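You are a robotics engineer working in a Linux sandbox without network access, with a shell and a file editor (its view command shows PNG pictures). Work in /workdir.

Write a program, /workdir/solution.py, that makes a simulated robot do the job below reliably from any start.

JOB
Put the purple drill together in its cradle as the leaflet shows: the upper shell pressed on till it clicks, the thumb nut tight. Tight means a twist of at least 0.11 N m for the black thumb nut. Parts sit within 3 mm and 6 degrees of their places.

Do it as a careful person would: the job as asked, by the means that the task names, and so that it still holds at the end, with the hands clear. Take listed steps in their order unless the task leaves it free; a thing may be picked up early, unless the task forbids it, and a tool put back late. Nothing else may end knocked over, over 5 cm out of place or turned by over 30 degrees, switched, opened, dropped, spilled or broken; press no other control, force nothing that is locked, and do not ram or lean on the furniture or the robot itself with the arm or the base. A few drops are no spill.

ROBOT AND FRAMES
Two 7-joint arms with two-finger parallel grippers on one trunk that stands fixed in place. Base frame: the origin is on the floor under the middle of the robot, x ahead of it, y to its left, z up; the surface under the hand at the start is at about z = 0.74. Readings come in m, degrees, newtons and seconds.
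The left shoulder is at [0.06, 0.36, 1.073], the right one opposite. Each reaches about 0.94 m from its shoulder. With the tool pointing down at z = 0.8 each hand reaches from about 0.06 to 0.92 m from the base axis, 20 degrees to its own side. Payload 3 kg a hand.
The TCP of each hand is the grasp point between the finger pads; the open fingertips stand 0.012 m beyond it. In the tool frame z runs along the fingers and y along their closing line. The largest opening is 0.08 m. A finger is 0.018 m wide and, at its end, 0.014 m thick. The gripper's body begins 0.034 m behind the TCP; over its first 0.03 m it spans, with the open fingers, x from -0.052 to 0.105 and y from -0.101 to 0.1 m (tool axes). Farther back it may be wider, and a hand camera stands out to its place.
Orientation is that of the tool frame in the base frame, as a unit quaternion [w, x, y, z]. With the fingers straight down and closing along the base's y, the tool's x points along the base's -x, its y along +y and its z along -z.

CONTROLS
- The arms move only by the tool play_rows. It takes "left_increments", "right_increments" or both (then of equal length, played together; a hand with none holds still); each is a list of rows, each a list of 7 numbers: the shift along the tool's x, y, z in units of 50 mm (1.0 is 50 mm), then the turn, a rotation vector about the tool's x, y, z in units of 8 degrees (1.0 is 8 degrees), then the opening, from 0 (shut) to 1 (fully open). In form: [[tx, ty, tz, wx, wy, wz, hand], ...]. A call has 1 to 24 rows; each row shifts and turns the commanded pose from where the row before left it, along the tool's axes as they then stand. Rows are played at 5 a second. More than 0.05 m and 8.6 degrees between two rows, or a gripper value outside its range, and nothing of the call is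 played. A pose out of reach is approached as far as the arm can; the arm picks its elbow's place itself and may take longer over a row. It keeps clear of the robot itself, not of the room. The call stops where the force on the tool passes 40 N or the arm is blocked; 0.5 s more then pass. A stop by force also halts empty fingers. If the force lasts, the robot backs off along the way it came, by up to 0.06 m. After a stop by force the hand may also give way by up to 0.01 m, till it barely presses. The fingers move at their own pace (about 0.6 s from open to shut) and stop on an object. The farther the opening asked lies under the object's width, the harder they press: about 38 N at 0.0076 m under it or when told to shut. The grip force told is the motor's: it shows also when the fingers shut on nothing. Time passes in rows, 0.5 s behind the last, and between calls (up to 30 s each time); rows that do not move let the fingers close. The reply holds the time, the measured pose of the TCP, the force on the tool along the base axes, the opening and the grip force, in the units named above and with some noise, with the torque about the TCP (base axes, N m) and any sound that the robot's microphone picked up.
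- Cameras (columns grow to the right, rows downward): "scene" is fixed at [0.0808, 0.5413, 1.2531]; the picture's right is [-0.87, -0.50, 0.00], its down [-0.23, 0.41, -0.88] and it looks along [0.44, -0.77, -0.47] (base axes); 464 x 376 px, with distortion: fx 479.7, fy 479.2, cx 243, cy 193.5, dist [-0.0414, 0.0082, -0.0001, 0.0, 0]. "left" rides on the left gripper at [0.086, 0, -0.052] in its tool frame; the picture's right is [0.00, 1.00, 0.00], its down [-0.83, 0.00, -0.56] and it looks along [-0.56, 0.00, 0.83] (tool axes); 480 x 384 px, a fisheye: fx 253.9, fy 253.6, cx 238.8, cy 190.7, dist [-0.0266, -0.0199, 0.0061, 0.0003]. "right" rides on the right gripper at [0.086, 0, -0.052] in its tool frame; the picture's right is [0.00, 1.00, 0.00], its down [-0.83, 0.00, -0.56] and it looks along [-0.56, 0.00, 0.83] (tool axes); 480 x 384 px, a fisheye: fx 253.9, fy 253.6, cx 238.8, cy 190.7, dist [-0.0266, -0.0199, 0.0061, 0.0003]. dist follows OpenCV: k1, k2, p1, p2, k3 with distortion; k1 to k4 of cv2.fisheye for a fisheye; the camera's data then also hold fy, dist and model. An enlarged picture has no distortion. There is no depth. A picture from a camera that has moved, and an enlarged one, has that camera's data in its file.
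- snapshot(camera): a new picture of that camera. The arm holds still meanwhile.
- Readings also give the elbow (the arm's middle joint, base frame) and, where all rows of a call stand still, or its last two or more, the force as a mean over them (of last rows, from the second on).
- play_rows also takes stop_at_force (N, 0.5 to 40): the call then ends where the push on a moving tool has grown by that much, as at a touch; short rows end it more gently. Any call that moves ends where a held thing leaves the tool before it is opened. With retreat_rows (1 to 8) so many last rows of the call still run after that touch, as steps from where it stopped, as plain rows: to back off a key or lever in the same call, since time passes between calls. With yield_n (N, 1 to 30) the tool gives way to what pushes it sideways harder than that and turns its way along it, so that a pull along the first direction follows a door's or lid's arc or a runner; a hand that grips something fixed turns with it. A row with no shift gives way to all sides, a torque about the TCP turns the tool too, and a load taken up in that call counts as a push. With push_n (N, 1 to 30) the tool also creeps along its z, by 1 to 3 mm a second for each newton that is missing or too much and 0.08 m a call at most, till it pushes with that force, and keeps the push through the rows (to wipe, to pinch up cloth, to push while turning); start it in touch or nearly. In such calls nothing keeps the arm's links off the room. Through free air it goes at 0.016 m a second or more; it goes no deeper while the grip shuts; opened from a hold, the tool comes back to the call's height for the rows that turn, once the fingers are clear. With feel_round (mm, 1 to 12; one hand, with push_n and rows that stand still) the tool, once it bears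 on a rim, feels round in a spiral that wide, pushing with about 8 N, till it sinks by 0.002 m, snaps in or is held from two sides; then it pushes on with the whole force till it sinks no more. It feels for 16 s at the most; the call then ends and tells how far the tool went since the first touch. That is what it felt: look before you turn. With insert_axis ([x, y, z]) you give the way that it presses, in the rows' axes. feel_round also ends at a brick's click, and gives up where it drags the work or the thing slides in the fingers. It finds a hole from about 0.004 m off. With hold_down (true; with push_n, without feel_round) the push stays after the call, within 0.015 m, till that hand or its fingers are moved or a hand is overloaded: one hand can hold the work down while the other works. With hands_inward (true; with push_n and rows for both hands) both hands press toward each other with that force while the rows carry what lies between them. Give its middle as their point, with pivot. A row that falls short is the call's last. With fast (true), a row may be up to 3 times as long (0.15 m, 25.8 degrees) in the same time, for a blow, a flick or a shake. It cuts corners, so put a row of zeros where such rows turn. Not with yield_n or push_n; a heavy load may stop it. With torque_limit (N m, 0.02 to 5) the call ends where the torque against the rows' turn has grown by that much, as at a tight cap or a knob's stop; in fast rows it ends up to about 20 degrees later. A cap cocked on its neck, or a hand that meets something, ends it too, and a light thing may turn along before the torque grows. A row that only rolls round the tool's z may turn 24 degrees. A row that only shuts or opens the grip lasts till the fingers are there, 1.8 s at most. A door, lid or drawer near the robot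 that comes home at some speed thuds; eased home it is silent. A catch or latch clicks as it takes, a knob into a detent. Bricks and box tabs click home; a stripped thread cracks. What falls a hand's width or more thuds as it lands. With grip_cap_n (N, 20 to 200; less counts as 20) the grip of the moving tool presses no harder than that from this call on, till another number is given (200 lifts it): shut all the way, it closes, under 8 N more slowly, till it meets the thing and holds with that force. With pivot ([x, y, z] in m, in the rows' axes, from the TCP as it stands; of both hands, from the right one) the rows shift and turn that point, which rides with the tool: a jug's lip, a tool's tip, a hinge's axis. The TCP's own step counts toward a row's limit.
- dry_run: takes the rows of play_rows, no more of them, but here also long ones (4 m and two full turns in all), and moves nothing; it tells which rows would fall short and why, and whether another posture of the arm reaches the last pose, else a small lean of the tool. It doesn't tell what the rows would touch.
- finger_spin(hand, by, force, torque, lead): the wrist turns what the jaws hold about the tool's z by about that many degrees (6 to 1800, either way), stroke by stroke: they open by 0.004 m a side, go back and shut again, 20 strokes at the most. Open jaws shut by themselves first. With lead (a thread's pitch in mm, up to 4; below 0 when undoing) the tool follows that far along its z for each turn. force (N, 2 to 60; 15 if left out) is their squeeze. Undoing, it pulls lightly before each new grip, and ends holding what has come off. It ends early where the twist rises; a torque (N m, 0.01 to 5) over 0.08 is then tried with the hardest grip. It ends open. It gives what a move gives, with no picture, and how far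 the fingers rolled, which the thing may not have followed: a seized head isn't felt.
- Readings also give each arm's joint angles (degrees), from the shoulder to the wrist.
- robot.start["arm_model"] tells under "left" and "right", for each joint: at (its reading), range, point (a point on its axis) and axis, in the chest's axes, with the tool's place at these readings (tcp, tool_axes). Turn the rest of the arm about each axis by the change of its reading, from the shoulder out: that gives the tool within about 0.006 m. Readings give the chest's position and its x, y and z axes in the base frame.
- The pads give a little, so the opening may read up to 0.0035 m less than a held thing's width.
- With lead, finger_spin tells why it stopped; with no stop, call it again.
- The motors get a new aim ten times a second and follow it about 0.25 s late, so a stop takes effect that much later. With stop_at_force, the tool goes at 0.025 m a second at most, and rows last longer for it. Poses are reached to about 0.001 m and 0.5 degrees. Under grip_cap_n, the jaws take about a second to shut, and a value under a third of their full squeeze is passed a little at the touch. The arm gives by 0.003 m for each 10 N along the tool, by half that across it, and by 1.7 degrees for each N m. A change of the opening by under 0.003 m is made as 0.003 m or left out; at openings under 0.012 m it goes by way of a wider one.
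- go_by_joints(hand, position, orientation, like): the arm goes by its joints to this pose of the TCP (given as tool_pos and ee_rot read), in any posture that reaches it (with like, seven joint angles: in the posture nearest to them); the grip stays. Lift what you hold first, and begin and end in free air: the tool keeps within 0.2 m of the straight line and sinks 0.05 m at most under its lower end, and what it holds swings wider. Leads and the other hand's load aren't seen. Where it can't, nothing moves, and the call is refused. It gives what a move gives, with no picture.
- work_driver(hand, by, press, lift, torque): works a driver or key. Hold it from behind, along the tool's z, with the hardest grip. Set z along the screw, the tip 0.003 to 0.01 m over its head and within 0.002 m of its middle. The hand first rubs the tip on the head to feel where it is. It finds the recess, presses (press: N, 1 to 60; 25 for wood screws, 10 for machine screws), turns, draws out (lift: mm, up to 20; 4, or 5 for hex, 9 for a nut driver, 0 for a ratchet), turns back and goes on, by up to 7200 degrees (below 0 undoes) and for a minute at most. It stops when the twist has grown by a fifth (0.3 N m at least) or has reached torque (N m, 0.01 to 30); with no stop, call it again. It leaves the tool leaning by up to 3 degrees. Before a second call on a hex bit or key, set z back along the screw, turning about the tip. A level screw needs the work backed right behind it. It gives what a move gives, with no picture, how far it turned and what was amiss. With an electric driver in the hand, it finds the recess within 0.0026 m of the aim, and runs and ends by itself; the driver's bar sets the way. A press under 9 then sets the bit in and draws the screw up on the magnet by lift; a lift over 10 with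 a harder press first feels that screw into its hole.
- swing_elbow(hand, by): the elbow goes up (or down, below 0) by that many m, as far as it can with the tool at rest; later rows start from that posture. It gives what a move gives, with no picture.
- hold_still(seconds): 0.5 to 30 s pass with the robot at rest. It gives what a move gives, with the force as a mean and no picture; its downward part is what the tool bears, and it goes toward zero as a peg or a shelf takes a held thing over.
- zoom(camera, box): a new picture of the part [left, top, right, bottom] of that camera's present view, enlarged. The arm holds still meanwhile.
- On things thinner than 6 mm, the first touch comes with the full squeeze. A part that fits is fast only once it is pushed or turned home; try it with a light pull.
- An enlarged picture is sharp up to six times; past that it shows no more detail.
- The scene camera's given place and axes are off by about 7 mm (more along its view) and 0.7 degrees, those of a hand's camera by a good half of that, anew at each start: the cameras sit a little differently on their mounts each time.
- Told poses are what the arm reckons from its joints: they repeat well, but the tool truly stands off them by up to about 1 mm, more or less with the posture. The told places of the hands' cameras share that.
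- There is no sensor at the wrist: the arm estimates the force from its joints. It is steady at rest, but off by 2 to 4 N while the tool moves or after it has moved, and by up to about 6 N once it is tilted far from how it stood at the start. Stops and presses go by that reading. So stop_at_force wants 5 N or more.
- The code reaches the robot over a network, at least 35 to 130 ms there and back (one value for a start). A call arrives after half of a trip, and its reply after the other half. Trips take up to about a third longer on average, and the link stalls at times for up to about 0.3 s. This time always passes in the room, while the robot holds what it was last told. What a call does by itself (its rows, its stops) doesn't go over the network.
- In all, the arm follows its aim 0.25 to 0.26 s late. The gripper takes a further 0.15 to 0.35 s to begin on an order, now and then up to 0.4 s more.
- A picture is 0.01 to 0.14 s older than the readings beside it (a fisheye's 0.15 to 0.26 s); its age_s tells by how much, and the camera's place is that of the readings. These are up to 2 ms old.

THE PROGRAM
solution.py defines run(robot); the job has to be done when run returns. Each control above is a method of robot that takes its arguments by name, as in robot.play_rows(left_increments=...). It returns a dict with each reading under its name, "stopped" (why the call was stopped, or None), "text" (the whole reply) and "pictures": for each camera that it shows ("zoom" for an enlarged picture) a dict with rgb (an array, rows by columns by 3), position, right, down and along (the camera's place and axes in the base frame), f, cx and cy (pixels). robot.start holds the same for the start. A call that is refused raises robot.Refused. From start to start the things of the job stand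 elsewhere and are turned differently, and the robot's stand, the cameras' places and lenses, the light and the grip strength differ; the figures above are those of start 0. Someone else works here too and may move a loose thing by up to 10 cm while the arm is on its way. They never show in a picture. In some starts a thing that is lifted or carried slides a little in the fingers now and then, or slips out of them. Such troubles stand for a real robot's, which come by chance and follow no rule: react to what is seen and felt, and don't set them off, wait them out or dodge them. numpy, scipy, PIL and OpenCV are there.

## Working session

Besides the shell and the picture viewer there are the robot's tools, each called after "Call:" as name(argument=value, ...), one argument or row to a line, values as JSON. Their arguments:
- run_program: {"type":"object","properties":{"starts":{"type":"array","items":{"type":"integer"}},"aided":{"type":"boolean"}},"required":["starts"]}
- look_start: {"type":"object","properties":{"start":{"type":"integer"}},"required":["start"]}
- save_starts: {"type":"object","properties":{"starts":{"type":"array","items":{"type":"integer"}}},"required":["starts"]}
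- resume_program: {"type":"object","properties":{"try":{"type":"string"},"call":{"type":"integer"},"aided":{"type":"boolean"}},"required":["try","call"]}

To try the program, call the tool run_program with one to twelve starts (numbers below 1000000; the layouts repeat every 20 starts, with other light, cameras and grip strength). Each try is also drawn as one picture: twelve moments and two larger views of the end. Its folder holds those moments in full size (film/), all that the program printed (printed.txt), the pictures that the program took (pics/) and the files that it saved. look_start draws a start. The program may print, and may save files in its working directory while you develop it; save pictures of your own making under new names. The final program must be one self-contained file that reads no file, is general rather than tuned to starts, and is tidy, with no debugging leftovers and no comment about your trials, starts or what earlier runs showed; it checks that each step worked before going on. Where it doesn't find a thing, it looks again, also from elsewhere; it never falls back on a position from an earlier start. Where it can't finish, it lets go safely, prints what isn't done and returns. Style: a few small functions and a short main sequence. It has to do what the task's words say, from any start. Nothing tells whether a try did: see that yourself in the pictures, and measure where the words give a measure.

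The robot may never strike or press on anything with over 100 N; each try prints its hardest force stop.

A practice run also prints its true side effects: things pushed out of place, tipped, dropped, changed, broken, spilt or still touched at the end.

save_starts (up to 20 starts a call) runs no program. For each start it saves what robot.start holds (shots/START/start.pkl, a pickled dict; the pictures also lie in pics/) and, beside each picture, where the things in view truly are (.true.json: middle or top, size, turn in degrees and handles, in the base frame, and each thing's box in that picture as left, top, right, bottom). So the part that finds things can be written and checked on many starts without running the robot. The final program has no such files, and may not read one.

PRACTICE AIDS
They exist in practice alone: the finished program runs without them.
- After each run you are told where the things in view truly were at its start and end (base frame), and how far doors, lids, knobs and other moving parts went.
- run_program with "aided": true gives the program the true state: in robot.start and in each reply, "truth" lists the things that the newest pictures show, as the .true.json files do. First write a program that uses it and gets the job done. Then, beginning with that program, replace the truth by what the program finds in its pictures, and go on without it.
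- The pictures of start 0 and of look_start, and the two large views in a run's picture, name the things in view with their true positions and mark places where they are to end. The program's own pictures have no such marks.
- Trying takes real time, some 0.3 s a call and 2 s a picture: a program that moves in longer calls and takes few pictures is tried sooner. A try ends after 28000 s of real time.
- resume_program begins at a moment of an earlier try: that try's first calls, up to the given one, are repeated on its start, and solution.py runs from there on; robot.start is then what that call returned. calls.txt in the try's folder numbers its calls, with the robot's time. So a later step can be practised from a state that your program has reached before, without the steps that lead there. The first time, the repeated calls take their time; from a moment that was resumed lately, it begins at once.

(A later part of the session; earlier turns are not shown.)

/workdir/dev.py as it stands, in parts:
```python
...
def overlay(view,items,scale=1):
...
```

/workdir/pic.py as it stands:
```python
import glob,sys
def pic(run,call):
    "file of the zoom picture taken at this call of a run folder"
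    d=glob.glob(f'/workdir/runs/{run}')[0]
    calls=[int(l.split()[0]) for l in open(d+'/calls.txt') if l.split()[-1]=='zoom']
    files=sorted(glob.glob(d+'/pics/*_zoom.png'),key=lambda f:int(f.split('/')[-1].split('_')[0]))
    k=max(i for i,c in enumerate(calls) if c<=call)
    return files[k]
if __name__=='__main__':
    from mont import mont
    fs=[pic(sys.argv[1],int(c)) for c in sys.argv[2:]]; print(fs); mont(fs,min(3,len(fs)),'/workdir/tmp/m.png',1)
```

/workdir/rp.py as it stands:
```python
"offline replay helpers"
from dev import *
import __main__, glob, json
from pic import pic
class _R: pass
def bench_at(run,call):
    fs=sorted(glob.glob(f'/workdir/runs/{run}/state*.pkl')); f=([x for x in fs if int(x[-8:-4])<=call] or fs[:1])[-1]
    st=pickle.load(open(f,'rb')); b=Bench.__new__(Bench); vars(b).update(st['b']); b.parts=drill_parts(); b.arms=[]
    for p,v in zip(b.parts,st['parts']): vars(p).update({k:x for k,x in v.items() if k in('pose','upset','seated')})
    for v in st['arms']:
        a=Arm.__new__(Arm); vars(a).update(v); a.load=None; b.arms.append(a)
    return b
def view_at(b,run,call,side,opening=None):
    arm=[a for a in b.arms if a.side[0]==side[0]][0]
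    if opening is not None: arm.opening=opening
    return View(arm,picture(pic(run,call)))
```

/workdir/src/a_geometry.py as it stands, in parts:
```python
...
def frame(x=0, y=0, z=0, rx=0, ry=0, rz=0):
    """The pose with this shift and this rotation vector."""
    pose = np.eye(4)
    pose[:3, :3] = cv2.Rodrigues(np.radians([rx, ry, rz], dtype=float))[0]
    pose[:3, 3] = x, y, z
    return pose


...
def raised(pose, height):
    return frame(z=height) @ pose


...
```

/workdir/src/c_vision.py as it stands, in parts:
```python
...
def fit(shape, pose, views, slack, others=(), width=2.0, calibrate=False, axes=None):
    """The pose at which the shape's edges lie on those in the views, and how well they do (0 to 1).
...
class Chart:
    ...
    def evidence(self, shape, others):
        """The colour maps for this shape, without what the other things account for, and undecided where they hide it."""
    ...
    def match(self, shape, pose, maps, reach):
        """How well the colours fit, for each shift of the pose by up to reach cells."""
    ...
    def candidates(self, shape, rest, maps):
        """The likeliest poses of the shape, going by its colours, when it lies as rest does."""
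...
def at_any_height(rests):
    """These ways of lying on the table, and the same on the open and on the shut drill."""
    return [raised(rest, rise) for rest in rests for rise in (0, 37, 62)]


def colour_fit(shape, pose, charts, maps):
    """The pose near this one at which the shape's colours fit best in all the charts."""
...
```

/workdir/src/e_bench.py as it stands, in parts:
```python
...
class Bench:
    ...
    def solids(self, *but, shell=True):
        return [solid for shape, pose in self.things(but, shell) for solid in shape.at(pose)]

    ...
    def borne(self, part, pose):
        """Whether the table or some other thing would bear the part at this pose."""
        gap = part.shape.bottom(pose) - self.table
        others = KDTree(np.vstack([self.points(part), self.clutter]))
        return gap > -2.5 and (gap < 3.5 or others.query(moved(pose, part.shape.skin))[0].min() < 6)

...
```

Call:
run_program(
  starts=[21,25,28,29,33,34,35,39],
  aided=true,
)

```text
start 21: the program ran to its end; ended at 2018 s after 1252 calls; force stops 0; side effects: none; picture: runs/032_start21/film.png
truly, at the start (base frame, m): drill motor middle [0.449, -0.162, 0.758], turned 41.0 degrees; drill gearbox middle [0.732, -0.201, 0.762], turned -99.0 degrees; trigger switch middle [0.642, -0.271, 0.752], turned 113.0 degrees; speed control board middle [0.647, -0.34, 0.751], turned -12.0 degrees; contact block middle [0.878, -0.2, 0.751], turned -73.0 degrees; work light middle [0.713, -0.088, 0.75], turned 98.0 degrees; direction slider middle [0.583, -0.123, 0.769], turned -100.0 degrees; bit holder middle [0.518, -0.016, 0.746], turned -115.0 degrees; upper drill shell middle [0.683, 0.217, 0.755], turned 89.0 degrees; black thumb nut middle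 [0.551, -0.374, 0.749], turned 149.0 degrees; lower drill shell middle [0.67, 0.047, 0.79], turned -90.0 degrees; slider stand middle [0.583, -0.123, 0.752], turned -100.0 degrees; battery cell middle [0.588, 0.443, 0.766], turned 90.0 degrees; battery cell middle [0.642, 0.443, 0.766], turned 90.0 degrees; purple drill leaflet middle [0.923, 0.087, 0.873], turned -90.0 degrees; cell stand middle [0.615, 0.47, 0.748], turned -90.0 degrees
truly, at the end (base frame, m): drill motor middle [0.74, 0.072, 0.779], turned -89.0 degrees; drill gearbox middle [0.741, -0.03, 0.779], turned -90.0 degrees; trigger switch middle [0.685, 0.038, 0.779], turned -89.0 degrees; speed control board middle [0.638, 0.065, 0.779], turned 91.0 degrees; contact block middle [0.582, 0.058, 0.779], turned -90.0 degrees; work light middle [0.592, 0.01, 0.779], turned -89.0 degrees; direction slider middle [0.71, 0.047, 0.779], turned 90.0 degrees; bit holder middle [0.591, 0.07, 0.806], turned -90.0 degrees; upper drill shell middle [0.67, 0.047, 0.794], turned -89.0 degrees; black thumb nut middle [0.592, 0.093, 0.822], turned -13.0 degrees; battery cell middle [0.588, 0.443, 0.766], turned 90.0 degrees; battery cell middle [0.588, 0.497, 0.766], turned 90.0 degrees; cell stand middle [0.615, 0.47, 0.748], turned -90.0 degrees; battery cell middle [0.642, 0.443, 0.766], turned 90.0 degrees; battery cell middle [0.642, 0.497, 0.766], turned 90.0 degrees; battery case middle [0.65, 0.638, 0.761], turned -90.0 degrees
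Mishap: test drop
Mishap: the fingers did not close on the trigger switch
Mishap: test drop
Mishap: test drop
Mishap: test drop
The drill is together.

start 25: the program ran to its end; ended at 2050 s after 1196 calls; force stops 0; side effects: none; picture: runs/032_start25/film.png
truly, at the start (base frame, m): drill motor middle [0.622, -0.204, 0.758], turned -175.0 degrees; drill gearbox middle [0.783, -0.172, 0.762], turned -108.0 degrees; trigger switch middle [0.489, 0.003, 0.752], turned -45.0 degrees; speed control board middle [0.486, -0.096, 0.751], turned 91.0 degrees; contact block middle [0.683, -0.413, 0.751], turned -100.0 degrees; work light middle [0.449, -0.183, 0.75], turned -44.0 degrees; direction slider middle [0.617, -0.116, 0.769], turned -126.0 degrees; bit holder middle [0.776, -0.312, 0.746], turned 35.0 degrees; upper drill shell middle [0.681, 0.254, 0.755], turned 11.0 degrees; black thumb nut middle [0.848, -0.288, 0.749], turned 75.0 degrees; lower drill shell middle [0.67, 0.047, 0.79], turned -90.0 degrees; slider stand middle [0.617, -0.116, 0.752], turned -126.0 degrees; battery cell middle [0.642, 0.443, 0.766], turned 90.0 degrees; battery cell middle [0.588, 0.443, 0.766], turned 90.0 degrees; battery cover middle [0.755, 0.47, 0.776], turned -90.0 degrees; cell stand middle [0.615, 0.47, 0.748], turned -90.0 degrees
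truly, at the end (base frame, m): drill motor middle [0.74, 0.071, 0.779], turned -90.0 degrees; drill gearbox middle [0.739, -0.031, 0.779], turned -91.0 degrees; trigger switch middle [0.685, 0.038, 0.779], turned -91.0 degrees; speed control board middle [0.638, 0.066, 0.779], turned -91.0 degrees; contact block middle [0.582, 0.06, 0.779], turned -91.0 degrees; work light middle [0.592, 0.012, 0.779], turned -90.0 degrees; direction slider middle [0.71, 0.046, 0.779], turned -91.0 degrees; bit holder middle [0.592, 0.071, 0.806], turned -90.0 degrees; upper drill shell middle [0.67, 0.048, 0.794], turned -90.0 degrees; black thumb nut middle [0.592, 0.094, 0.822], turned 118.0 degrees; battery cell middle [0.588, 0.443, 0.766], turned 90.0 degrees; battery cell middle [0.588, 0.497, 0.766], turned 90.0 degrees; cell stand middle [0.615, 0.47, 0.748], turned -90.0 degrees; battery cell middle [0.642, 0.443, 0.766], turned 90.0 degrees; battery cell middle [0.642, 0.497, 0.766], turned 90.0 degrees; battery case middle [0.65, 0.638, 0.761], turned -90.0 degrees
Mishap: test drop
Mishap: test drop
Mishap: test drop
Mishap: test drop
Mishap: the bit holder is not where it was
The drill is together.

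start 28: the program ran to its end; ended at 1771 s after 1078 calls; force stops 0; side effects: none; picture: runs/032_start28/film.png
truly, at the start (base frame, m): drill motor middle [0.385, -0.15, 0.758], turned -178.0 degrees; drill gearbox middle [0.695, -0.128, 0.762], turned 100.0 degrees; trigger switch middle [0.573, -0.19, 0.752], turned -102.0 degrees; speed control board middle [0.62, -0.295, 0.751], turned 83.0 degrees; contact block middle [0.454, -0.23, 0.751], turned 7.0 degrees; work light middle [0.767, -0.162, 0.75], turned -63.0 degrees; direction slider middle [0.521, -0.033, 0.769], turned -79.0 degrees; bit holder middle [0.804, -0.218, 0.746], turned 161.0 degrees; upper drill shell middle [0.551, 0.24, 0.755], turned -3.0 degrees; black thumb nut middle [0.623, -0.075, 0.749], turned 67.0 degrees; lower drill shell middle [0.67, 0.047, 0.79], turned -90.0 degrees; slider stand middle [0.521, -0.033, 0.752], turned -79.0 degrees; battery cell middle [0.588, 0.443, 0.766], turned 90.0 degrees; battery cell middle [0.642, 0.443, 0.766], turned 90.0 degrees
truly, at the end (base frame, m): drill motor middle [0.741, 0.071, 0.779], turned -90.0 degrees; drill gearbox middle [0.74, -0.03, 0.779], turned -91.0 degrees; trigger switch middle [0.686, 0.038, 0.779], turned -90.0 degrees; speed control board middle [0.639, 0.065, 0.779], turned -90.0 degrees; contact block middle [0.583, 0.06, 0.779], turned -90.0 degrees; work light middle [0.592, 0.012, 0.779], turned -90.0 degrees; direction slider middle [0.71, 0.047, 0.779], turned -90.0 degrees; bit holder middle [0.593, 0.071, 0.806], turned -91.0 degrees; upper drill shell middle [0.671, 0.047, 0.794], turned -90.0 degrees; black thumb nut middle [0.593, 0.094, 0.822], turned 7.0 degrees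; battery cell middle [0.588, 0.443, 0.766], turned 90.0 degrees; battery cell middle [0.588, 0.497, 0.766], turned 90.0 degrees; cell stand middle [0.615, 0.47, 0.748], turned -90.0 degrees; battery cell middle [0.642, 0.443, 0.766], turned 90.0 degrees; battery cell middle [0.642, 0.497, 0.766], turned 90.0 degrees; battery case middle [0.65, 0.638, 0.761], turned -90.0 degrees
Mishap: test drop
Mishap: test drop
Mishap: test drop
Mishap: test drop
The drill is together.

start 29: the program ran to its end; ended at 1846 s after 1143 calls; force stops 0; side effects: none; picture: runs/032_start29/film.png
truly, at the start (base frame, m): drill motor middle [0.545, -0.421, 0.758], turned 132.0 degrees; drill gearbox middle [0.737, -0.235, 0.762], turned -78.0 degrees; trigger switch middle [0.632, -0.136, 0.752], turned 61.0 degrees; speed control board middle [0.373, -0.055, 0.751], turned 127.0 degrees; contact block middle [0.571, -0.318, 0.751], turned 30.0 degrees; work light middle [0.471, -0.269, 0.75], turned -67.0 degrees; direction slider middle [0.458, -0.088, 0.769], turned -70.0 degrees; bit holder middle [0.424, -0.258, 0.746], turned 99.0 degrees; upper drill shell middle [0.624, 0.203, 0.755], turned 35.0 degrees; black thumb nut middle [0.624, -0.282, 0.749], turned 174.0 degrees; lower drill shell middle [0.621, -0.003, 0.79], turned -90.0 degrees; slider stand middle [0.458, -0.088, 0.752], turned -70.0 degrees; battery cell middle [0.538, 0.393, 0.766], turned 90.0 degrees; battery cell middle [0.592, 0.393, 0.766], turned 90.0 degrees; cell stand middle [0.565, 0.42, 0.748], turned -90.0 degrees
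truly, at the end (base frame, m): drill motor middle [0.691, 0.021, 0.779], turned -90.0 degrees; drill gearbox middle [0.691, -0.081, 0.779], turned -90.0 degrees; trigger switch middle [0.636, -0.012, 0.779], turned -90.0 degrees; speed control board middle [0.589, 0.016, 0.779], turned 90.0 degrees; contact block middle [0.532, 0.01, 0.779], turned -90.0 degrees; work light middle [0.542, -0.038, 0.779], turned -90.0 degrees; direction slider middle [0.66, -0.004, 0.779], turned 89.0 degrees; bit holder middle [0.542, 0.02, 0.806], turned -90.0 degrees; upper drill shell middle [0.621, -0.003, 0.794], turned -90.0 degrees; black thumb nut middle [0.542, 0.043, 0.822], turned -88.0 degrees; battery cell middle [0.538, 0.447, 0.766], turned 90.0 degrees; battery cell middle [0.538, 0.393, 0.766], turned 90.0 degrees; battery cell middle [0.592, 0.447, 0.766], turned 90.0 degrees; cell stand middle [0.565, 0.42, 0.748], turned -90.0 degrees; battery cell middle [0.592, 0.393, 0.766], turned 90.0 degrees; battery case middle [0.6, 0.588, 0.761], turned -90.0 degrees
Mishap: test drop
Mishap: test drop
Mishap: test drop
Mishap: the upper shell is not where it was
Mishap: test drop
The drill is together.

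start 33: the program ran to its end; ended at 2248 s after 1347 calls; force stops 0; side effects: none; picture: runs/032_start33/film.png
truly, at the start (base frame, m): drill motor middle [0.759, 0.023, 0.758], turned 71.0 degrees; drill gearbox middle [0.664, -0.354, 0.762], turned -108.0 degrees; trigger switch middle [0.436, -0.106, 0.752], turned 12.0 degrees; speed control board middle [0.486, -0.371, 0.751], turned 126.0 degrees; contact block middle [0.708, -0.241, 0.751], turned 45.0 degrees; work light middle [0.732, -0.517, 0.75], turned 43.0 degrees; direction slider middle [0.529, -0.272, 0.769], turned -86.0 degrees; bit holder middle [0.575, -0.478, 0.746], turned 10.0 degrees; upper drill shell middle [0.531, 0.079, 0.755], turned -92.0 degrees; black thumb nut middle [0.762, -0.321, 0.749], turned 36.0 degrees; battery cell middle [0.538, 0.293, 0.766], turned 90.0 degrees; battery cell middle [0.592, 0.293, 0.766], turned 90.0 degrees; battery cell middle [0.538, 0.347, 0.766], turned 90.0 degrees; cell stand middle [0.565, 0.32, 0.748], turned -90.0 degrees; battery cell middle [0.592, 0.347, 0.766], turned 90.0 degrees; slider stand middle [0.529, -0.272, 0.752], turned -86.0 degrees
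truly, at the end (base frame, m): drill motor middle [0.69, -0.079, 0.779], turned -90.0 degrees; drill gearbox middle [0.689, -0.179, 0.779], turned -90.0 degrees; trigger switch middle [0.635, -0.112, 0.779], turned -90.0 degrees; speed control board middle [0.588, -0.084, 0.779], turned 90.0 degrees; contact block middle [0.531, -0.09, 0.779], turned -90.0 degrees; work light middle [0.541, -0.138, 0.779], turned -90.0 degrees; direction slider middle [0.66, -0.104, 0.779], turned 90.0 degrees; bit holder middle [0.541, -0.079, 0.806], turned -91.0 degrees; upper drill shell middle [0.62, -0.102, 0.794], turned -90.0 degrees; black thumb nut middle [0.542, -0.056, 0.822], turned 70.0 degrees; battery cell middle [0.538, 0.347, 0.766], turned 90.0 degrees; battery cell middle [0.538, 0.293, 0.766], turned 90.0 degrees; battery case middle [0.6, 0.488, 0.761], turned -90.0 degrees; battery cell middle [0.592, 0.347, 0.766], turned 90.0 degrees; battery cell middle [0.538, 0.633, 0.766], turned 90.0 degrees; cell stand middle [0.565, 0.32, 0.748], turned -90.0 degrees
Mishap: the fingers did not close on the motor
Mishap: test drop
Mishap: test drop
Mishap: test drop
Mishap: test drop
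The drill is together.

start 34: the program ran to its end; ended at 1608 s after 1014 calls; force stops 0; side effects: none; picture: runs/032_start34/film.png
truly, at the start (base frame, m): drill motor middle [0.84, -0.227, 0.758], turned -169.0 degrees; drill gearbox middle [0.813, -0.339, 0.762], turned -41.0 degrees; trigger switch middle [0.52, -0.365, 0.752], turned 39.0 degrees; speed control board middle [0.533, -0.235, 0.751], turned 110.0 degrees; contact block middle [0.693, -0.205, 0.751], turned -86.0 degrees; work light middle [0.641, -0.2, 0.75], turned -59.0 degrees; direction slider middle [0.497, -0.121, 0.769], turned -96.0 degrees; bit holder middle [0.697, -0.357, 0.746], turned 19.0 degrees; upper drill shell middle [0.72, 0.176, 0.755], turned 23.0 degrees; black thumb nut middle [0.633, -0.244, 0.749], turned -178.0 degrees; slider stand middle [0.497, -0.121, 0.752], turned -96.0 degrees; lower drill shell middle [0.721, -0.053, 0.79], turned -90.0 degrees; battery cell middle [0.638, 0.343, 0.766], turned 90.0 degrees; battery cell middle [0.692, 0.343, 0.766], turned 90.0 degrees; battery cell middle [0.638, 0.397, 0.766], turned 90.0 degrees; cell stand middle [0.665, 0.37, 0.748], turned -90.0 degrees
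truly, at the end (base frame, m): drill motor middle [0.791, -0.029, 0.779], turned -90.0 degrees; drill gearbox middle [0.79, -0.13, 0.779], turned -90.0 degrees; trigger switch middle [0.736, -0.062, 0.779], turned -90.0 degrees; speed control board middle [0.689, -0.035, 0.779], turned -90.0 degrees; contact block middle [0.632, -0.04, 0.779], turned -91.0 degrees; work light middle [0.643, -0.088, 0.779], turned -90.0 degrees; direction slider middle [0.76, -0.053, 0.779], turned -90.0 degrees; bit holder middle [0.643, -0.029, 0.806], turned -90.0 degrees; upper drill shell middle [0.721, -0.052, 0.794], turned -90.0 degrees; black thumb nut middle [0.643, -0.006, 0.822], turned 82.0 degrees; battery cell middle [0.638, 0.397, 0.766], turned 90.0 degrees; battery cell middle [0.638, 0.343, 0.766], turned 90.0 degrees; battery cell middle [0.692, 0.397, 0.766], turned 90.0 degrees; cell stand middle [0.665, 0.37, 0.748], turned -90.0 degrees; battery cell middle [0.692, 0.343, 0.766], turned 90.0 degrees; battery case middle [0.7, 0.538, 0.761], turned -90.0 degrees
Mishap: test drop
Mishap: test drop
Mishap: test drop
Mishap: test drop
The drill is together.

start 35: the program ran to its end; ended at 2188 s after 1328 calls; force stops 0; side effects: none; picture: runs/032_start35/film.png
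truly, at the start (base frame, m): drill motor middle [0.669, -0.318, 0.758], turned 142.0 degrees; drill gearbox middle [0.773, -0.146, 0.762], turned -59.0 degrees; trigger switch middle [0.841, -0.288, 0.752], turned 130.0 degrees; speed control board middle [0.512, 0.071, 0.751], turned 42.0 degrees; contact block middle [0.796, -0.034, 0.751], turned 120.0 degrees; work light middle [0.571, -0.221, 0.75], turned 40.0 degrees; direction slider middle [0.642, -0.105, 0.769], turned -84.0 degrees; bit holder middle [0.544, -0.088, 0.746], turned -123.0 degrees; upper drill shell middle [0.669, 0.343, 0.755], turned -80.0 degrees; black thumb nut middle [0.531, -0.315, 0.749], turned -29.0 degrees; lower drill shell middle [0.67, 0.097, 0.79], turned -90.0 degrees; slider stand middle [0.642, -0.105, 0.752], turned -84.0 degrees
truly, at the end (base frame, m): drill motor middle [0.74, 0.121, 0.779], turned -91.0 degrees; drill gearbox middle [0.739, 0.02, 0.779], turned -91.0 degrees; trigger switch middle [0.686, 0.088, 0.779], turned -90.0 degrees; speed control board middle [0.639, 0.116, 0.779], turned -90.0 degrees; contact block middle [0.582, 0.11, 0.779], turned -90.0 degrees; work light middle [0.592, 0.062, 0.779], turned -91.0 degrees; direction slider middle [0.71, 0.096, 0.779], turned -90.0 degrees; bit holder middle [0.592, 0.12, 0.806], turned -91.0 degrees; upper drill shell middle [0.671, 0.097, 0.794], turned -90.0 degrees; black thumb nut middle [0.593, 0.144, 0.822], turned -25.0 degrees; battery cell middle [0.588, 0.493, 0.766], turned 90.0 degrees; battery cell middle [0.588, 0.547, 0.766], turned 90.0 degrees; battery cell middle [0.642, 0.493, 0.766], turned 90.0 degrees; cell stand middle [0.615, 0.52, 0.748], turned -90.0 degrees; battery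 cell middle [0.642, 0.547, 0.766], turned 90.0 degrees
Mishap: test drop
Mishap: test drop
Mishap: the fingers did not close on the speed board
Mishap: test drop
Mishap: the upper shell is not where it was
Mishap: test drop
The drill is together.

start 39: the program ran to its end; ended at 5304 s after 2028 calls; force stops 0; side effects: none; picture: runs/032_start39/film.png
truly, at the start (base frame, m): drill motor middle [0.429, -0.273, 0.758], turned 106.0 degrees; drill gearbox middle [0.866, -0.05, 0.762], turned 86.0 degrees; trigger switch middle [0.681, -0.266, 0.752], turned 133.0 degrees; speed control board middle [0.743, -0.343, 0.751], turned -129.0 degrees; contact block middle [0.473, -0.142, 0.751], turned -179.0 degrees; work light middle [0.577, 0.015, 0.75], turned -116.0 degrees; direction slider middle [0.509, -0.058, 0.769], turned -112.0 degrees; bit holder middle [0.833, -0.226, 0.746], turned 128.0 degrees; upper drill shell middle [0.635, 0.215, 0.755], turned 142.0 degrees; black thumb nut middle [0.667, -0.132, 0.749], turned 179.0 degrees; battery cell middle [0.638, 0.393, 0.766], turned 90.0 degrees; lower drill shell middle [0.721, -0.003, 0.79], turned -90.0 degrees; slider stand middle [0.509, -0.058, 0.752], turned -112.0 degrees; battery cell middle [0.692, 0.393, 0.766], turned 90.0 degrees; battery cell middle [0.638, 0.447, 0.766], turned 90.0 degrees; cell stand middle [0.665, 0.42, 0.748], turned -90.0 degrees
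truly, at the end (base frame, m): drill motor middle [0.727, 0.067, 0.776], turned -76.0 degrees; drill gearbox middle [0.79, -0.08, 0.779], turned -90.0 degrees; trigger switch middle [0.681, -0.266, 0.752], turned 133.0 degrees; speed control board middle [0.743, -0.343, 0.751], turned -129.0 degrees; contact block middle [0.473, -0.142, 0.751], turned -179.0 degrees; work light middle [0.577, 0.015, 0.75], turned -116.0 degrees; direction slider middle [0.509, -0.058, 0.769], turned -112.0 degrees; bit holder middle [0.833, -0.226, 0.746], turned 128.0 degrees; upper drill shell middle [0.635, 0.215, 0.755], turned 142.0 degrees; black thumb nut middle [0.667, -0.132, 0.749], turned 179.0 degrees; battery cell middle [0.638, 0.447, 0.766], turned 90.0 degrees; battery cell middle [0.638, 0.393, 0.766], turned 90.0 degrees; cell stand middle [0.665, 0.42, 0.748], turned -90.0 degrees; battery cell middle [0.692, 0.447, 0.766], turned 90.0 degrees; battery cell middle [0.692, 0.393, 0.766], turned 90.0 degrees
Mishap: test drop
Mishap: the motor was not found
Mishap: the motor was not found
Mishap: the motor was not found
Mishap: the motor was not found
Mishap: the motor was not found
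Mishap: the motor was not found
Mishap: the motor was not found
Not done: put in the motor, put in the trigger switch, put in the direction slider, put in the speed board, put in the work light, put in the contact block, put on the upper shell, press it shut, put on the bit holder, put on the thumb nut, tighten it
```

```bash
cd /workdir; ./lg2 032_start39 119 420 170 | grep -v sight | head -50; ./sm 032 | grep -v start39 | sed 's/ upset [A-Za-z]*//g' | cut -c1-1500
```

```text
spot upper shell [635. 213.9 739.6 0 0 142.3] err [0 -1.1 -0.9] yaw 0.3 tilt 0
spot gearbox [866. -50.6 761.7 0 0. 85.6] err [0 -0.6 -0.3] yaw -0.4 tilt 0
spot motor [430.2 -273.4 757.8 0 0 105.5] err [1.2 -0.4 -0.2] yaw -0.5 tilt 0
spot bit holder [834. -226.1 745.5 0 0 127.7] err [1. -0.1 -0.5] yaw -0.3 tilt 0
spot direction slider [509.9 -58. 768.5 0 0. 68.6] err [0.9 0 -0.5] yaw -179.4 tilt 0
spot trigger switch [690.9 -275.9 751.5 0 0 132.8] err [0.4 0.3 -0.5] yaw -0.2 tilt 0
spot speed board [743.3 -342.8 750.5 0 0. -128.7] err [0.3 0.2 -0.5] yaw 0.3 tilt 0
spot contact block [474.1 -149.4 750.5 0 0. -178.7] err [0.9 0.1 -0.5] yaw 0.3 tilt 0
spot work light [580. 19. 749.5 0 0 -115.4] err [0.8 -0.6 -0.5] yaw 0.6 tilt 0
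spot thumb nut [667.1 -131.9 748.5 0 0 96. ] err [0.1 0.1 -0.5] yaw -83.0 tilt 0
CHECKPOINT 119
spot gearbox [866.2 -50.4 761.6 0 0 85.6] err [0.2 -0.4 -0.4] yaw -0.4 tilt 0
plan right cost 73 pitch -36 roll 0 w 0 open 0 lift 0 drag goal [861.2 -115.2 761.6 0 0 85.6]
#125 [368s] drag gearbox
#130 play_rows {'stop_at_force': 6} STOP: the force on the tool changed by as much as was asked; the commanded p F [0.8, 0.4, 1.2] pos [0.866, -0.0628, 0.799] op 0.0 []
#131 play_rows {'stop_at_force': 6} STOP: the force on the tool changed by as much as was asked; the commanded p F [0.7, 0.3, 1.6] pos [0.8659, -0.0628, 0.7989] op 0.0 []
#152 recognise3 [861.8 -113.7 761. -0.4 -0.3 85.5] [0.56]
FOUND gearbox [861.8 -113.7 761.7 0 0 85.5] tilt 0 upset False err [0.8 0.3 -0.3] yaw -0.5 tilt 0
spot gearbox [861.6 -113.8 761.6 0 0 85.5] err [0.6 0.2 -0.4] yaw -0.5 tilt 0
plan right cost 43 pitch 0 roll 18 w 44 open 56 lift 0 set down goal [560. -340. 761.7 0 0. 0 ]
spot gearbox [560.8 -339.6 761.6 0 0. -0.2] err [0.8 0.4 -0.4] yaw -0.2 tilt 0
plan right cost 7 pitch 0 roll 0 w 43 open 55 lift 0 seat goal [790.5 -79.9 778.7 0.1 -0.1 -90.1]
lowered [0.5 -0.4 0.5 -0.2 -0.1 0.1] lift 0
#226 inspect15 gearbox [0.5 0.1 -0.7 -0.3 0.6 0.1] 0.52 err [0.6 -0.4 -1. ] yaw 0.1 tilt 0
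CHECKPOINT 226
spot motor [429.7 -273. 757.8 0 0. 105.6] err [0.7 0 -0.2] yaw -0.4 tilt 0
plan right cost 53 pitch 0 roll 12 w 36 open 48 lift 13 seat goal [790.6 21.1 778.7 0.1 -0.1 -90.1]
NOTE drop motor
!! Mishap test drop
#296 recognise22 None []
not here motor [754.2 26.3 757.8 0 0. 0 ] tilt 0 upset True err [27.2 -40.7 -18.2] yaw 76.0 tilt 101
#311 recognise23 None []
not here motor [754.2 26.3 757.8 0 0. 0 ] tilt 0 upset True err [27.2 -40.7 -18.2] yaw 76.0 tilt 101
#365 recognise24 None []
not here motor [754.2 26.3 757.8 0 0. 0 ] tilt 0 upset True err [27.2 -40.7 -18.2] yaw 76.0 tilt 101
#382 recognise25 None []
not here motor [754.2 26.3 757.8 0 0. 0 ] tilt 0 upset True err [27.2 -40.7 -18.2] yaw 76.0 tilt 101
#399 recognise26 None []
not here motor [754.2 26.3 757.8 0 0. 0 ] tilt 0 upset True err [27.2 -40.7 -18.2] yaw 76.0 tilt 101
#416 recognise27 None []
not here motor [754.2 26.3 757.8 0 0. 0 ] tilt 0 upset True err [27.2 -40.7 -18.2] yaw 76.0 tilt 101
== 032_start21 NOTE drop gearbox | #183 test drop | FOUND gearbox tilt 27 err [-0.   0.8 -0.9] yaw 0.5 tilt 27 | #365 the fingers did not close on the trigger switch | FOUND trigger switch tilt 0 err [-0.6 -0.2 -0.4] yaw 0.3 tilt 0 | NOTE drop speed board | #535 test drop | FOUND speed board tilt 180 err [-0.6  0.2 -8.8] yaw 179.9 tilt 0 | FOUND speed board tilt 90 err [-0.5 -0.1 -0.4] yaw -179.3 tilt 90 | FOUND speed board tilt 0 err [-0.5 -0.3 -0.4] yaw -179.5 tilt 0 | #719 inspect77 speed board [-0.4 -2.3  2.  -1.8 -0.9  0.3] 0.82 NOTSIT err [-2.9 -0.4  1.7] yaw -179.5 tilt 0 | #724 touch | #771 plan right cost 63 pitch -30 roll 0 w 38 open 50 lift 0 set down  | NOTE drop upper shell | #876 test drop | FOUND upper shell tilt 0 err [-0.2 -0.1  2.1] yaw -0.1 tilt 5 | #936 hold110 SLID [ 1.3  0.3  1.1 -0.5 -1.8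  0.3] upper shell shift 2.27 | #940 touch | #951 touch | #967 touch | #970 hold113 SLID [-0.1  0.2  0.   0.2  1.8 -1.1] upper shell shift 1.76 | NOTE drop thumb nut | #1066 test drop | FOUND thumb nut tilt 94 err [-0.2  0.3  0. ] yaw -2.4 tilt 90 | FOUND thumb nut tilt 53 err [ 0.3 -0.8 -0.9] yaw -66.3 tilt 53 | END 1252 2296s
== 032_start25 #164 hold8 SLID [-1.6  0.   1.1  0.3 19.2 -0.1] gearbox shift 33.24 | NOTE drop gearbox | #164 test drop | FOUND gearbox tilt 13 err [ 0.5 -1.4  0.1] yaw -0.6 tilt 12 | FOUND gearbox tilt 0 err [ 0.5 -0.1  0.5] yaw -0.6 tilt 0 | NOTE drop trigger switch | #370 test drop | FOUND trigger switch tilt 0 err [ 0.4 -1.3  0.5] yaw -1.0 tilt 0 | #520 touch | #529 touch | #536 touch | #552 touch | NOTE drop work light | #650 test drop | FOUND work light tilt 0 err [ 0.6 -0.3  0.1] yaw -1.2 tilt 0 | #823 touch | #826 hold94 SLID [-0.3  0.  -0.2  0.1  2.1 -0.2] upper shell shift 2.67 | NOTE drop bit holder | #886 test drop | FOUND bit holder tilt 180 err [ 0.7 -0.5  0.3] yaw -0.2 tilt 180 | FOUND bit holder tilt 82 err [-184.1 -171.    76.5] yaw -24.8 tilt 90 | #976 the bit holder is not where it was | not here bit holder [294.9 -32.  848.5  -1.3 -82.2   0.1] tilt 82 err [-184.1 -171.    76.5] yaw -24.8 tilt 9 | not here bit holder [294.9 -32.  848.5  -1.3 -82.2   0.1] tilt 82 err [-184.1 -171.    76.5] yaw -24.8 tilt 9 | FOUND bit holder tilt 90 err [ 0.7 -0.1  0.3] yaw -117.1 tilt 90 | FOUND bit holder tilt 0 err [ 0.6 -0.7  0.3] yaw -1.1 tilt 0 | END 1196 2414s
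== 032_start28 NOTE drop motor | #216 test drop | FOUND motor tilt 0 err [ 0.1  0.4 -0.2] yaw -0.1 tilt 180 | #256 plan left cost 72 pitch -24 roll -0 w 0 open 0 lift 0 drag  | FOUND motor tilt 0 err [ 0.3  0.8 -0.2] yaw 0.0 tilt 180 | NOTE drop direction slider | #440 test drop | FOUND direction slider tilt 0 err [-0.2  0.7 -0.7] yaw 0.4 tilt 0 | NOTE drop contact block | #644 test drop | FOUND contact block tilt 18 err [-0.6  0.9 -0.8] yaw -0.6 tilt 19 | NOTE drop thumb nut | #875 test drop | FOUND thumb nut tilt 180 err [-0.1  0.4 -0.5] yaw 97.9 tilt 180 | #925 hold105 SLID [ 1.5 -0.2 -1.3 -0.  -4.   0. ] thumb nut shift 1.28 | FOUND thumb nut tilt 91 err [-0.1  0.6  0.1] yaw 179.5 tilt 90 | FOUND thumb nut tilt 0 err [-0.2  0.2 -0.5] yaw 114.9 tilt 0 | #1060 inspect121 thumb nut [ 2.9 -0.3  3.7 -0.1 -0.8  0.2] 0.55 NOTSIT err [-0.2 -0.6  0.1] yaw 73.8 tilt 0 | END 1078 1958s
== 032_start29 NOTE drop gearbox | #152 test drop | FOUND gearbox tilt 0 err [-0.1  0.7  0.6] yaw -0.2 tilt 3 | NOTE drop speed board | #418 test drop | FOUND speed board tilt 0 err [0.6 1.3 1.1] yaw -0.1 tilt 0 | #490 inspect53 speed board [ 1.3 -2.9  1.9 -1.6  0.3  0.2] 0.82 NOTSIT err [-2.6  1.3  3.2] yaw 179.6 tilt 0 | #495 touch | #610 touch | #615 touch | #627 touch | #641 touch | #650 touch | NOTE drop upper shell | #703 test drop | FOUND upper shell tilt 0 err [ 1.5 -0.9  0.1] yaw -1.3 tilt 6 | #747 the upper shell is not where it was | FOUND upper shell tilt 9 err [-0.5 -0.4  1.6] yaw -1.4 tilt 6 | #793 hold93 SLID [-4.4  0.2  0.5  0.2 -0.   0.1] upper shell shift 1.3 | FOUND upper shell tilt 0 err [ 1.3 -0.8  0.8] yaw -0.3 tilt 0 | NOTE drop thumb nut | #986 test drop | FOUND thumb nut tilt 90 err [ 0.7 -0.5  1.3] yaw 0.5 tilt 90 | FOUND thumb nut tilt 0 err [ 0.9 -1.1  1.3] yaw 56.6 tilt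 0 | END 1143 2211s
== 032_start33 #214 plan left cost 68 pitch 6 roll 12 w 36 open 48 lift 12 seat  | #245 the fingers did not close on the motor | FOUND motor tilt 0 err [-0.9 -0.6 -0.2] yaw 0.5 tilt 0 | NOTE drop motor | #354 test drop | FOUND motor tilt 38 err [-0.4  0.  -0.4] yaw 0.7 tilt 52 | #406 hold37 SLID [  1.7  -0.3   1.7  -1.6 -16.8  -0.4] motor shift 6.57 | FOUND motor tilt 0 err [-0.3 -0.4 -0.2] yaw 0.5 tilt 90 | NOTE drop direction slider | #546 test drop | #561 hold59 SLID [ 0.9 -0.3  4.7 -0.7 -2.8  0.4] direction slider shift 4.4 | FOUND direction slider tilt 0 err [ 0.8 -0.4 -0.5] yaw 178.8 tilt 0 | NOTE drop contact block | #794 test drop | FOUND contact block tilt 0 err [-0.9 -0.5 -0.5] yaw 0.2 tilt 0 | NOTE drop thumb nut | #1004 test drop | not here thumb nut [553.2 -44.  748.5   0.    0.    0. ] tilt 0 err [-133.8 -240.    -0.5] yaw -175.0 tilt 18 | not here thumb nut [553.2 -44.  748.5   0.    0.    0. ] tilt 0 err [-133.8 -240.    -0.5] yaw -175.0 tilt 18 | not here thumb nut [553.2 -44.  748.5   0.    0.    0. ] tilt 0 err [-133.8 -240.    -0.5] yaw -175.0 tilt 18 | not here thumb nut [553.2 -44.  748.5   0.    0.    0. ] tilt 0 err [-133.8 -240.    -0.5] yaw -175.0 tilt 18 | FOUND thumb nut tilt 180 err [-1.  -0.2 -0.5] yaw 78.1 tilt 180 | FOUND thumb nut tilt 90 err [-0.6 -0.1 -0.5] yaw -179.5 tilt 90 | FOUND thumb nut tilt 90 err [-0.2 -0.4 -0.5] yaw -178.9 tilt 90 | FOUND thumb nut tilt 0 err [-0.7 -0.2 -0.5] yaw -100.0 tilt 0 | END 1347 2476s
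== 032_start34 NOTE drop gearbox | #152 test drop | FOUND gearbox tilt 28 err [0.1 0.2 0.4] yaw -0.4 tilt 28 | #202 hold14 SLID UNKNOWN [-2.4 -0.2  0.5 -1.2 18.5 -0. ] gearbox shift 8.32 | #282 hold26 SLID [ 0.  -0.4  2.2 -3.7 -1.  -0.2] motor shift 2.31 | NOTE drop trigger switch | #400 test drop | FOUND trigger switch tilt 0 err [-0.7  0.9  0.6] yaw -0.5 tilt 0 | NOTE drop work light | #603 test drop | FOUND work light tilt 90 err [-0.5  0.7  0.5] yaw 0.3 tilt 90 | FOUND work light tilt 0 err [-0.4  0.1  0.5] yaw -0.3 tilt 180 | NOTE drop bit holder | #872 test drop | FOUND bit holder tilt 0 err [0.2 0.1 0.6] yaw 0.2 tilt 0 | END 1014 1901s
== 032_start35 NOTE drop gearbox | #151 test drop | FOUND gearbox tilt 35 err [ 0.4 -0.3 -0.3] yaw 0.3 tilt 54 | FOUND gearbox tilt 90 err [ 0.1 -0.4  0.5] yaw 0.1 tilt 90 | FOUND gearbox tilt 90 err [ 0.2 -0.3  0.5] yaw -0.6 tilt 90 | FOUND gearbox tilt 0 err [-0.   0.2  0.5] yaw 0.2 tilt 180 | NOTE drop speed board | #594 test drop | FOUND speed board tilt 12 err [-0.1  0.2 -0. ] yaw -179.8 tilt 14 | #693 the fingers did not close on the speed board | FOUND speed board tilt 0 err [-0.1  0.3  0.3] yaw -179.7 tilt 0 | #777 inspect85 speed board [-0.7 -2.2  2.4 -1.9 -1.4 -0.6] 0.82 NOTSIT err [-2.2 -0.8  2.7] yaw -0.3 tilt 0 | #785 touch | NOTE drop upper shell | #942 test drop | FOUND upper shell tilt 0 err [ 0.5 -0.4  0.1] yaw 0.0 tilt 4 | #989 the upper shell is not where it was | FOUND upper shell tilt 0 err [ 0.6 -0.4 -0.1] yaw 0.0 tilt 4 | #1049 hold121 SLID [0.2 0.1 1.4 0.  0.9 0. ] upper shell shift 1.88 | NOTE drop thumb nut | #1161 test drop | not here thumb nut [589.5 104.2 749.3   0.    0.    0. ] tilt 0 err [  0.5   0.2 -71.7] yaw 115.0 tilt 0 | not here thumb nut [589.5 104.2 749.3   0.    0.    0. ] tilt 0 err [  0.5   0.2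 -71.7] yaw 115.0 tilt 0 | FOUND thumb nut tilt 0 err [ 0.4 -0.6  1.1] yaw 174.2 tilt 0 | END 1328 2384s
```

```bash
cd /workdir && cp runs/032_start39/fit022.jpg tmp/m.jpg && python - <<'EOF'
import cv2,numpy as np
a=[cv2.imread(f'/workdir/runs/032_start39/fit0{k}.jpg') for k in (22,23)]
cv2.imwrite('/workdir/tmp/m.png',np.vstack(a))
EOF
grep zoom runs/032_start39/calls.txt | awk '$1>270 && $1<320' | tr '\n' ';'; grep "END" runs/032_start39/log.txt
```

```text
282 476.8 s zoom;287 486.8 s zoom;292 493.0 s zoom;296 498.9 s zoom;302 530.6 s zoom;307 537.0 s zoom;311 542.9 s zoom;319 585.0 s zoom;END 2028 6124s
```

View /workdir/tmp/m.png

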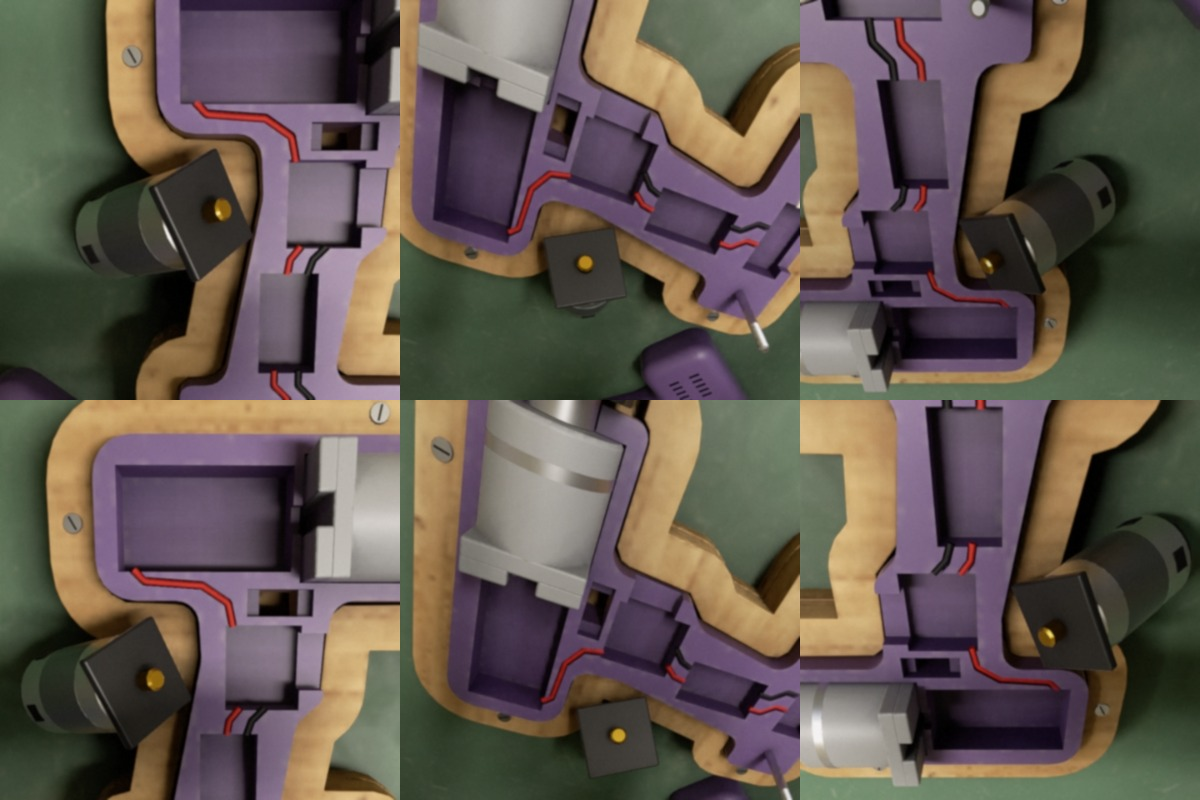

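```bash
cd /workdir && cat > t45.py <<'EOF'
from rp import *
run='032_start39'
b=bench_at(run,296); part=b.parts[1]; others=b.solids(part); shape=part.shape
V=[view_at(b,run,c,'r',60) for c in (287,292,296)]
charts=b.charts(V); maps=[c.evidence(shape,others) for c in charts]
def colour(pose): return [round(float(c.match(shape,pose,m,0)[0,0]),2) for c,m in zip(charts,maps)]
R=[]
for pitch in (40,50,60):
  for roll in range(0,360,15):
    p=frame(727,67,776,rz=-76)@frame(ry=-pitch)@frame(rx=roll)
    q,m=fit(shape,p,V,(4,4,4,10,10,10),others,width=2.5); R.append((m,q))
R.sort(key=lambda r:-r[0])
for m,q in R[:5]: print(round(m,2),q[:3,3].round(),q[2,:3].round(2),colour(q),b.borne(part,q))
T=R[0][1]
rests=[raised(r,b.table) for r in part.rests()]
for rest in at_any_height(rests):
    for pose in charts[0].candidates(shape,rest,maps[0]):
        q=colour_fit(shape,pose,charts,maps)
        print(pose[:3,3].round(),pose[:3,0].round(1),colour(pose),'->',q[:3,3].round(),q[:3,0].round(1),colour(q),round(fit(shape,q,V,(4,4,4,10,10,10),others,width=2.5)[1],2))
print(T[:3,0])
cv2.imwrite('tmp/m.png',np.hstack([overlay(v,[(shape,T)]) for v in V]))
EOF
OMP_NUM_THREADS=1 python t45.py | cut -c1-170 | head -40
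```

```text
0.63 [728.  67. 775.] [0.69 0.18 0.7 ] [0.49, 0.43, 0.45] True
0.63 [728.  67. 775.] [0.69 0.18 0.7 ] [0.49, 0.43, 0.45] True
0.63 [728.  67. 775.] [0.69 0.18 0.7 ] [0.49, 0.43, 0.45] True
0.62 [728.  67. 775.] [0.69 0.19 0.7 ] [0.49, 0.43, 0.45] True
0.62 [728.  67. 775.] [0.69 0.18 0.7 ] [0.49, 0.43, 0.45] True
[725.  70. 758.] [0.2 1.  0. ] [0.49, 0.37, 0.39] -> [725.  66. 757.] [-0.   1.  -0.1] [0.5, 0.4, 0.43] 0.15
[729.  58. 758.] [-0.9  0.5  0. ] [0.5, 0.37, 0.39] -> [729.  62. 760.] [-0.8  0.6  0.1] [0.49, 0.41, 0.43] 0.1
[725.  62. 758.] [ 0.4 -0.9  0. ] [0.5, 0.38, 0.43] -> [725.  62. 754.] [ 0.4 -0.7 -0.6] [0.53, 0.42, 0.46] 0.15
[711.  60. 758.] [0.8 0.5 0. ] [0.49, 0.33, 0.42] -> [715.  62. 767.] [0.8 0.5 0.1] [0.49, 0.4, 0.43] 0.09
[707.  66. 758.] [0.8 0.6 0. ] [0.49, 0.36, 0.43] -> [707.  65. 760.] [ 0.7  0.7 -0.1] [0.49, 0.4, 0.44] 0.09
[705.  58. 758.] [-0.8 -0.6  0. ] [0.47, 0.35, 0.41] -> [708.  58. 763.] [-0.7 -0.7 -0.3] [0.49, 0.4, 0.44] 0.1
[707.  58. 758.] [-0.5 -0.9  0. ] [0.47, 0.37, 0.42] -> [710.  61. 757.] [-0.6 -0.7 -0.3] [0.5, 0.41, 0.45] 0.11
[713.  66. 758.] [-0.9  0.5  0. ] [0.48, 0.34, 0.34] -> [726.  73. 765.] [-0.1  0.7 -0.7] [0.53, 0.44, 0.49] 0.23
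[721.  76. 758.] [-0.5 -0.9  0. ] [0.49, 0.37, 0.4] -> [718.  76. 750.] [-0.5 -0.9  0.1] [0.5, 0.38, 0.43] 0.13
[727.  76. 758.] [ 0. -1.  0.] [0.47, 0.36, 0.42] -> [728.  73. 755.] [ 0.2 -0.9  0.4] [0.51, 0.4, 0.47] 0.19
[723.  82. 758.] [0.6 0.8 0. ] [0.47, 0.37, 0.39] -> [718.  78. 750.] [ 0.5  0.7 -0.5] [0.52, 0.38, 0.45] 0.13
[733.  56. 795.] [-0.8  0.6  0. ] [0.48, 0.34, 0.33] -> [732.  70. 756.] [-0.9  0.3  0. ] [0.49, 0.4, 0.46] 0.13
[717.  58. 795.] [0.6 0.8 0. ] [0.46, 0.3, 0.35] -> [710.  56. 774.] [ 0.7  0.7 -0.2] [0.49, 0.39, 0.43] 0.11
[729.  62. 795.] [0. 1. 0.] [0.46, 0.31, 0.3] -> [726.  68. 771.] [-0.1  0.5 -0.9] [0.54, 0.45, 0.47] 0.18
[739.  52. 795.] [ 0.8 -0.5  0. ] [0.45, 0.35, 0.4] -> [727.  52. 765.] [ 0.3 -0.8 -0.5] [0.5, 0.41, 0.44] 0.16
[713.  64. 795.] [0.8 0.5 0. ] [0.43, 0.29, 0.37] -> [707.  58. 773.] [ 0.7  0.6 -0.3] [0.5, 0.38, 0.44] 0.09
[707.  54. 795.] [-0.8 -0.6  0. ] [0.45, 0.33, 0.37] -> [704.  56. 771.] [-0.9 -0.5 -0.2] [0.49, 0.39, 0.42] 0.08
[735.  52. 820.] [-0.8  0.6  0. ] [0.45, 0.25, 0.29] -> [722.  69. 770.] [-0.2  0.6 -0.7] [0.54, 0.46, 0.47] 0.18
[715.  52. 820.] [0.6 0.8 0. ] [0.42, 0.22, 0.3] -> [716.  55. 775.] [0.7 0.7 0.1] [0.47, 0.41, 0.42] 0.13
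[717.  60. 820.] [0.8 0.5 0. ] [0.41, 0.2, 0.33] -> [709.  58. 781.] [ 0.8  0.5 -0.3] [0.48, 0.38, 0.43] 0.09
[719.  64. 775.] [ 0. -0. -1.] [0.52, 0.33, 0.43] -> [722.  65. 768.] [-0.3  0.4 -0.9] [0.54, 0.43, 0.45] 0.09
[721.  64. 775.] [-0. -0. -1.] [0.53, 0.35, 0.42] -> [722.  69. 756.] [-0.   0.1 -1. ] [0.53, 0.42, 0.46] 0.07
[719.  64. 775.] [-0. -0. -1.] [0.52, 0.33, 0.44] -> [726.  73. 769.] [-0.1  0.6 -0.8] [0.54, 0.45, 0.48] 0.25
[719.  64. 775.] [ 0.  0. -1.] [0.53, 0.33, 0.42] -> [722.  69. 763.] [-0.1  0.3 -0.9] [0.54, 0.43, 0.45] 0.13
[725.  60. 775.] [ 0. -0. -1.] [0.51, 0.37, 0.4] -> [723.  63. 773.] [-0.2  0.4 -0.9] [0.54, 0.43, 0.46] 0.16
[725.  60. 775.] [-0.  0. -1.] [0.51, 0.37, 0.41] -> [722.  70. 770.] [-0.2  0.4 -0.9] [0.55, 0.44, 0.47] 0.1
[725.  62. 775.] [-0.  0. -1.] [0.5, 0.37, 0.4] -> [726.  66. 770.] [-0.1  0.4 -0.9] [0.53, 0.44, 0.47] 0.15
[725.  60. 775.] [ 0.  0. -1.] [0.51, 0.37, 0.4] -> [721.  69. 769.] [-0.2  0.4 -0.9] [0.56, 0.43, 0.46] 0.12
[725.  52. 812.] [-0. -0. -1.] [0.48, 0.23, 0.36] -> [723.  65. 774.] [-0.3  0.4 -0.9] [0.53, 0.43, 0.46] 0.17
[725.  52. 812.] [ 0. -0. -1.] [0.48, 0.23, 0.36] -> [723.  67. 773.] [-0.3  0.5 -0.8] [0.53, 0.45, 0.46] 0.15
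[725.  54. 812.] [-0.  0. -1.] [0.48, 0.22, 0.36] -> [723.  64. 776.] [-0.2  0.5 -0.8] [0.55, 0.45, 0.46] 0.16
[725.  52. 812.] [ 0.  0. -1.] [0.48, 0.23, 0.36] -> [726.  72. 769.] [-0.   0.6 -0.8] [0.54, 0.46, 0.47] 0.21
[725.  58. 812.] [ 0.  0. -1.] [0.49, 0.2, 0.34] -> [727.  71. 770.] [-0.1  0.7 -0.7] [0.54, 0.46, 0.48] 0.26
[725.  58. 812.] [ 0. -0. -1.] [0.48, 0.2, 0.34] -> [724.  67. 773.] [-0.3  0.5 -0.8] [0.54, 0.46, 0.47] 0.18
[729.  54. 837.] [ 0. -0. -1.] [0.44, 0.21, 0.3] -> [708.  58. 777.] [ 0.8  0.6 -0.2] [0.48, 0.39, 0.43] 0.09
```

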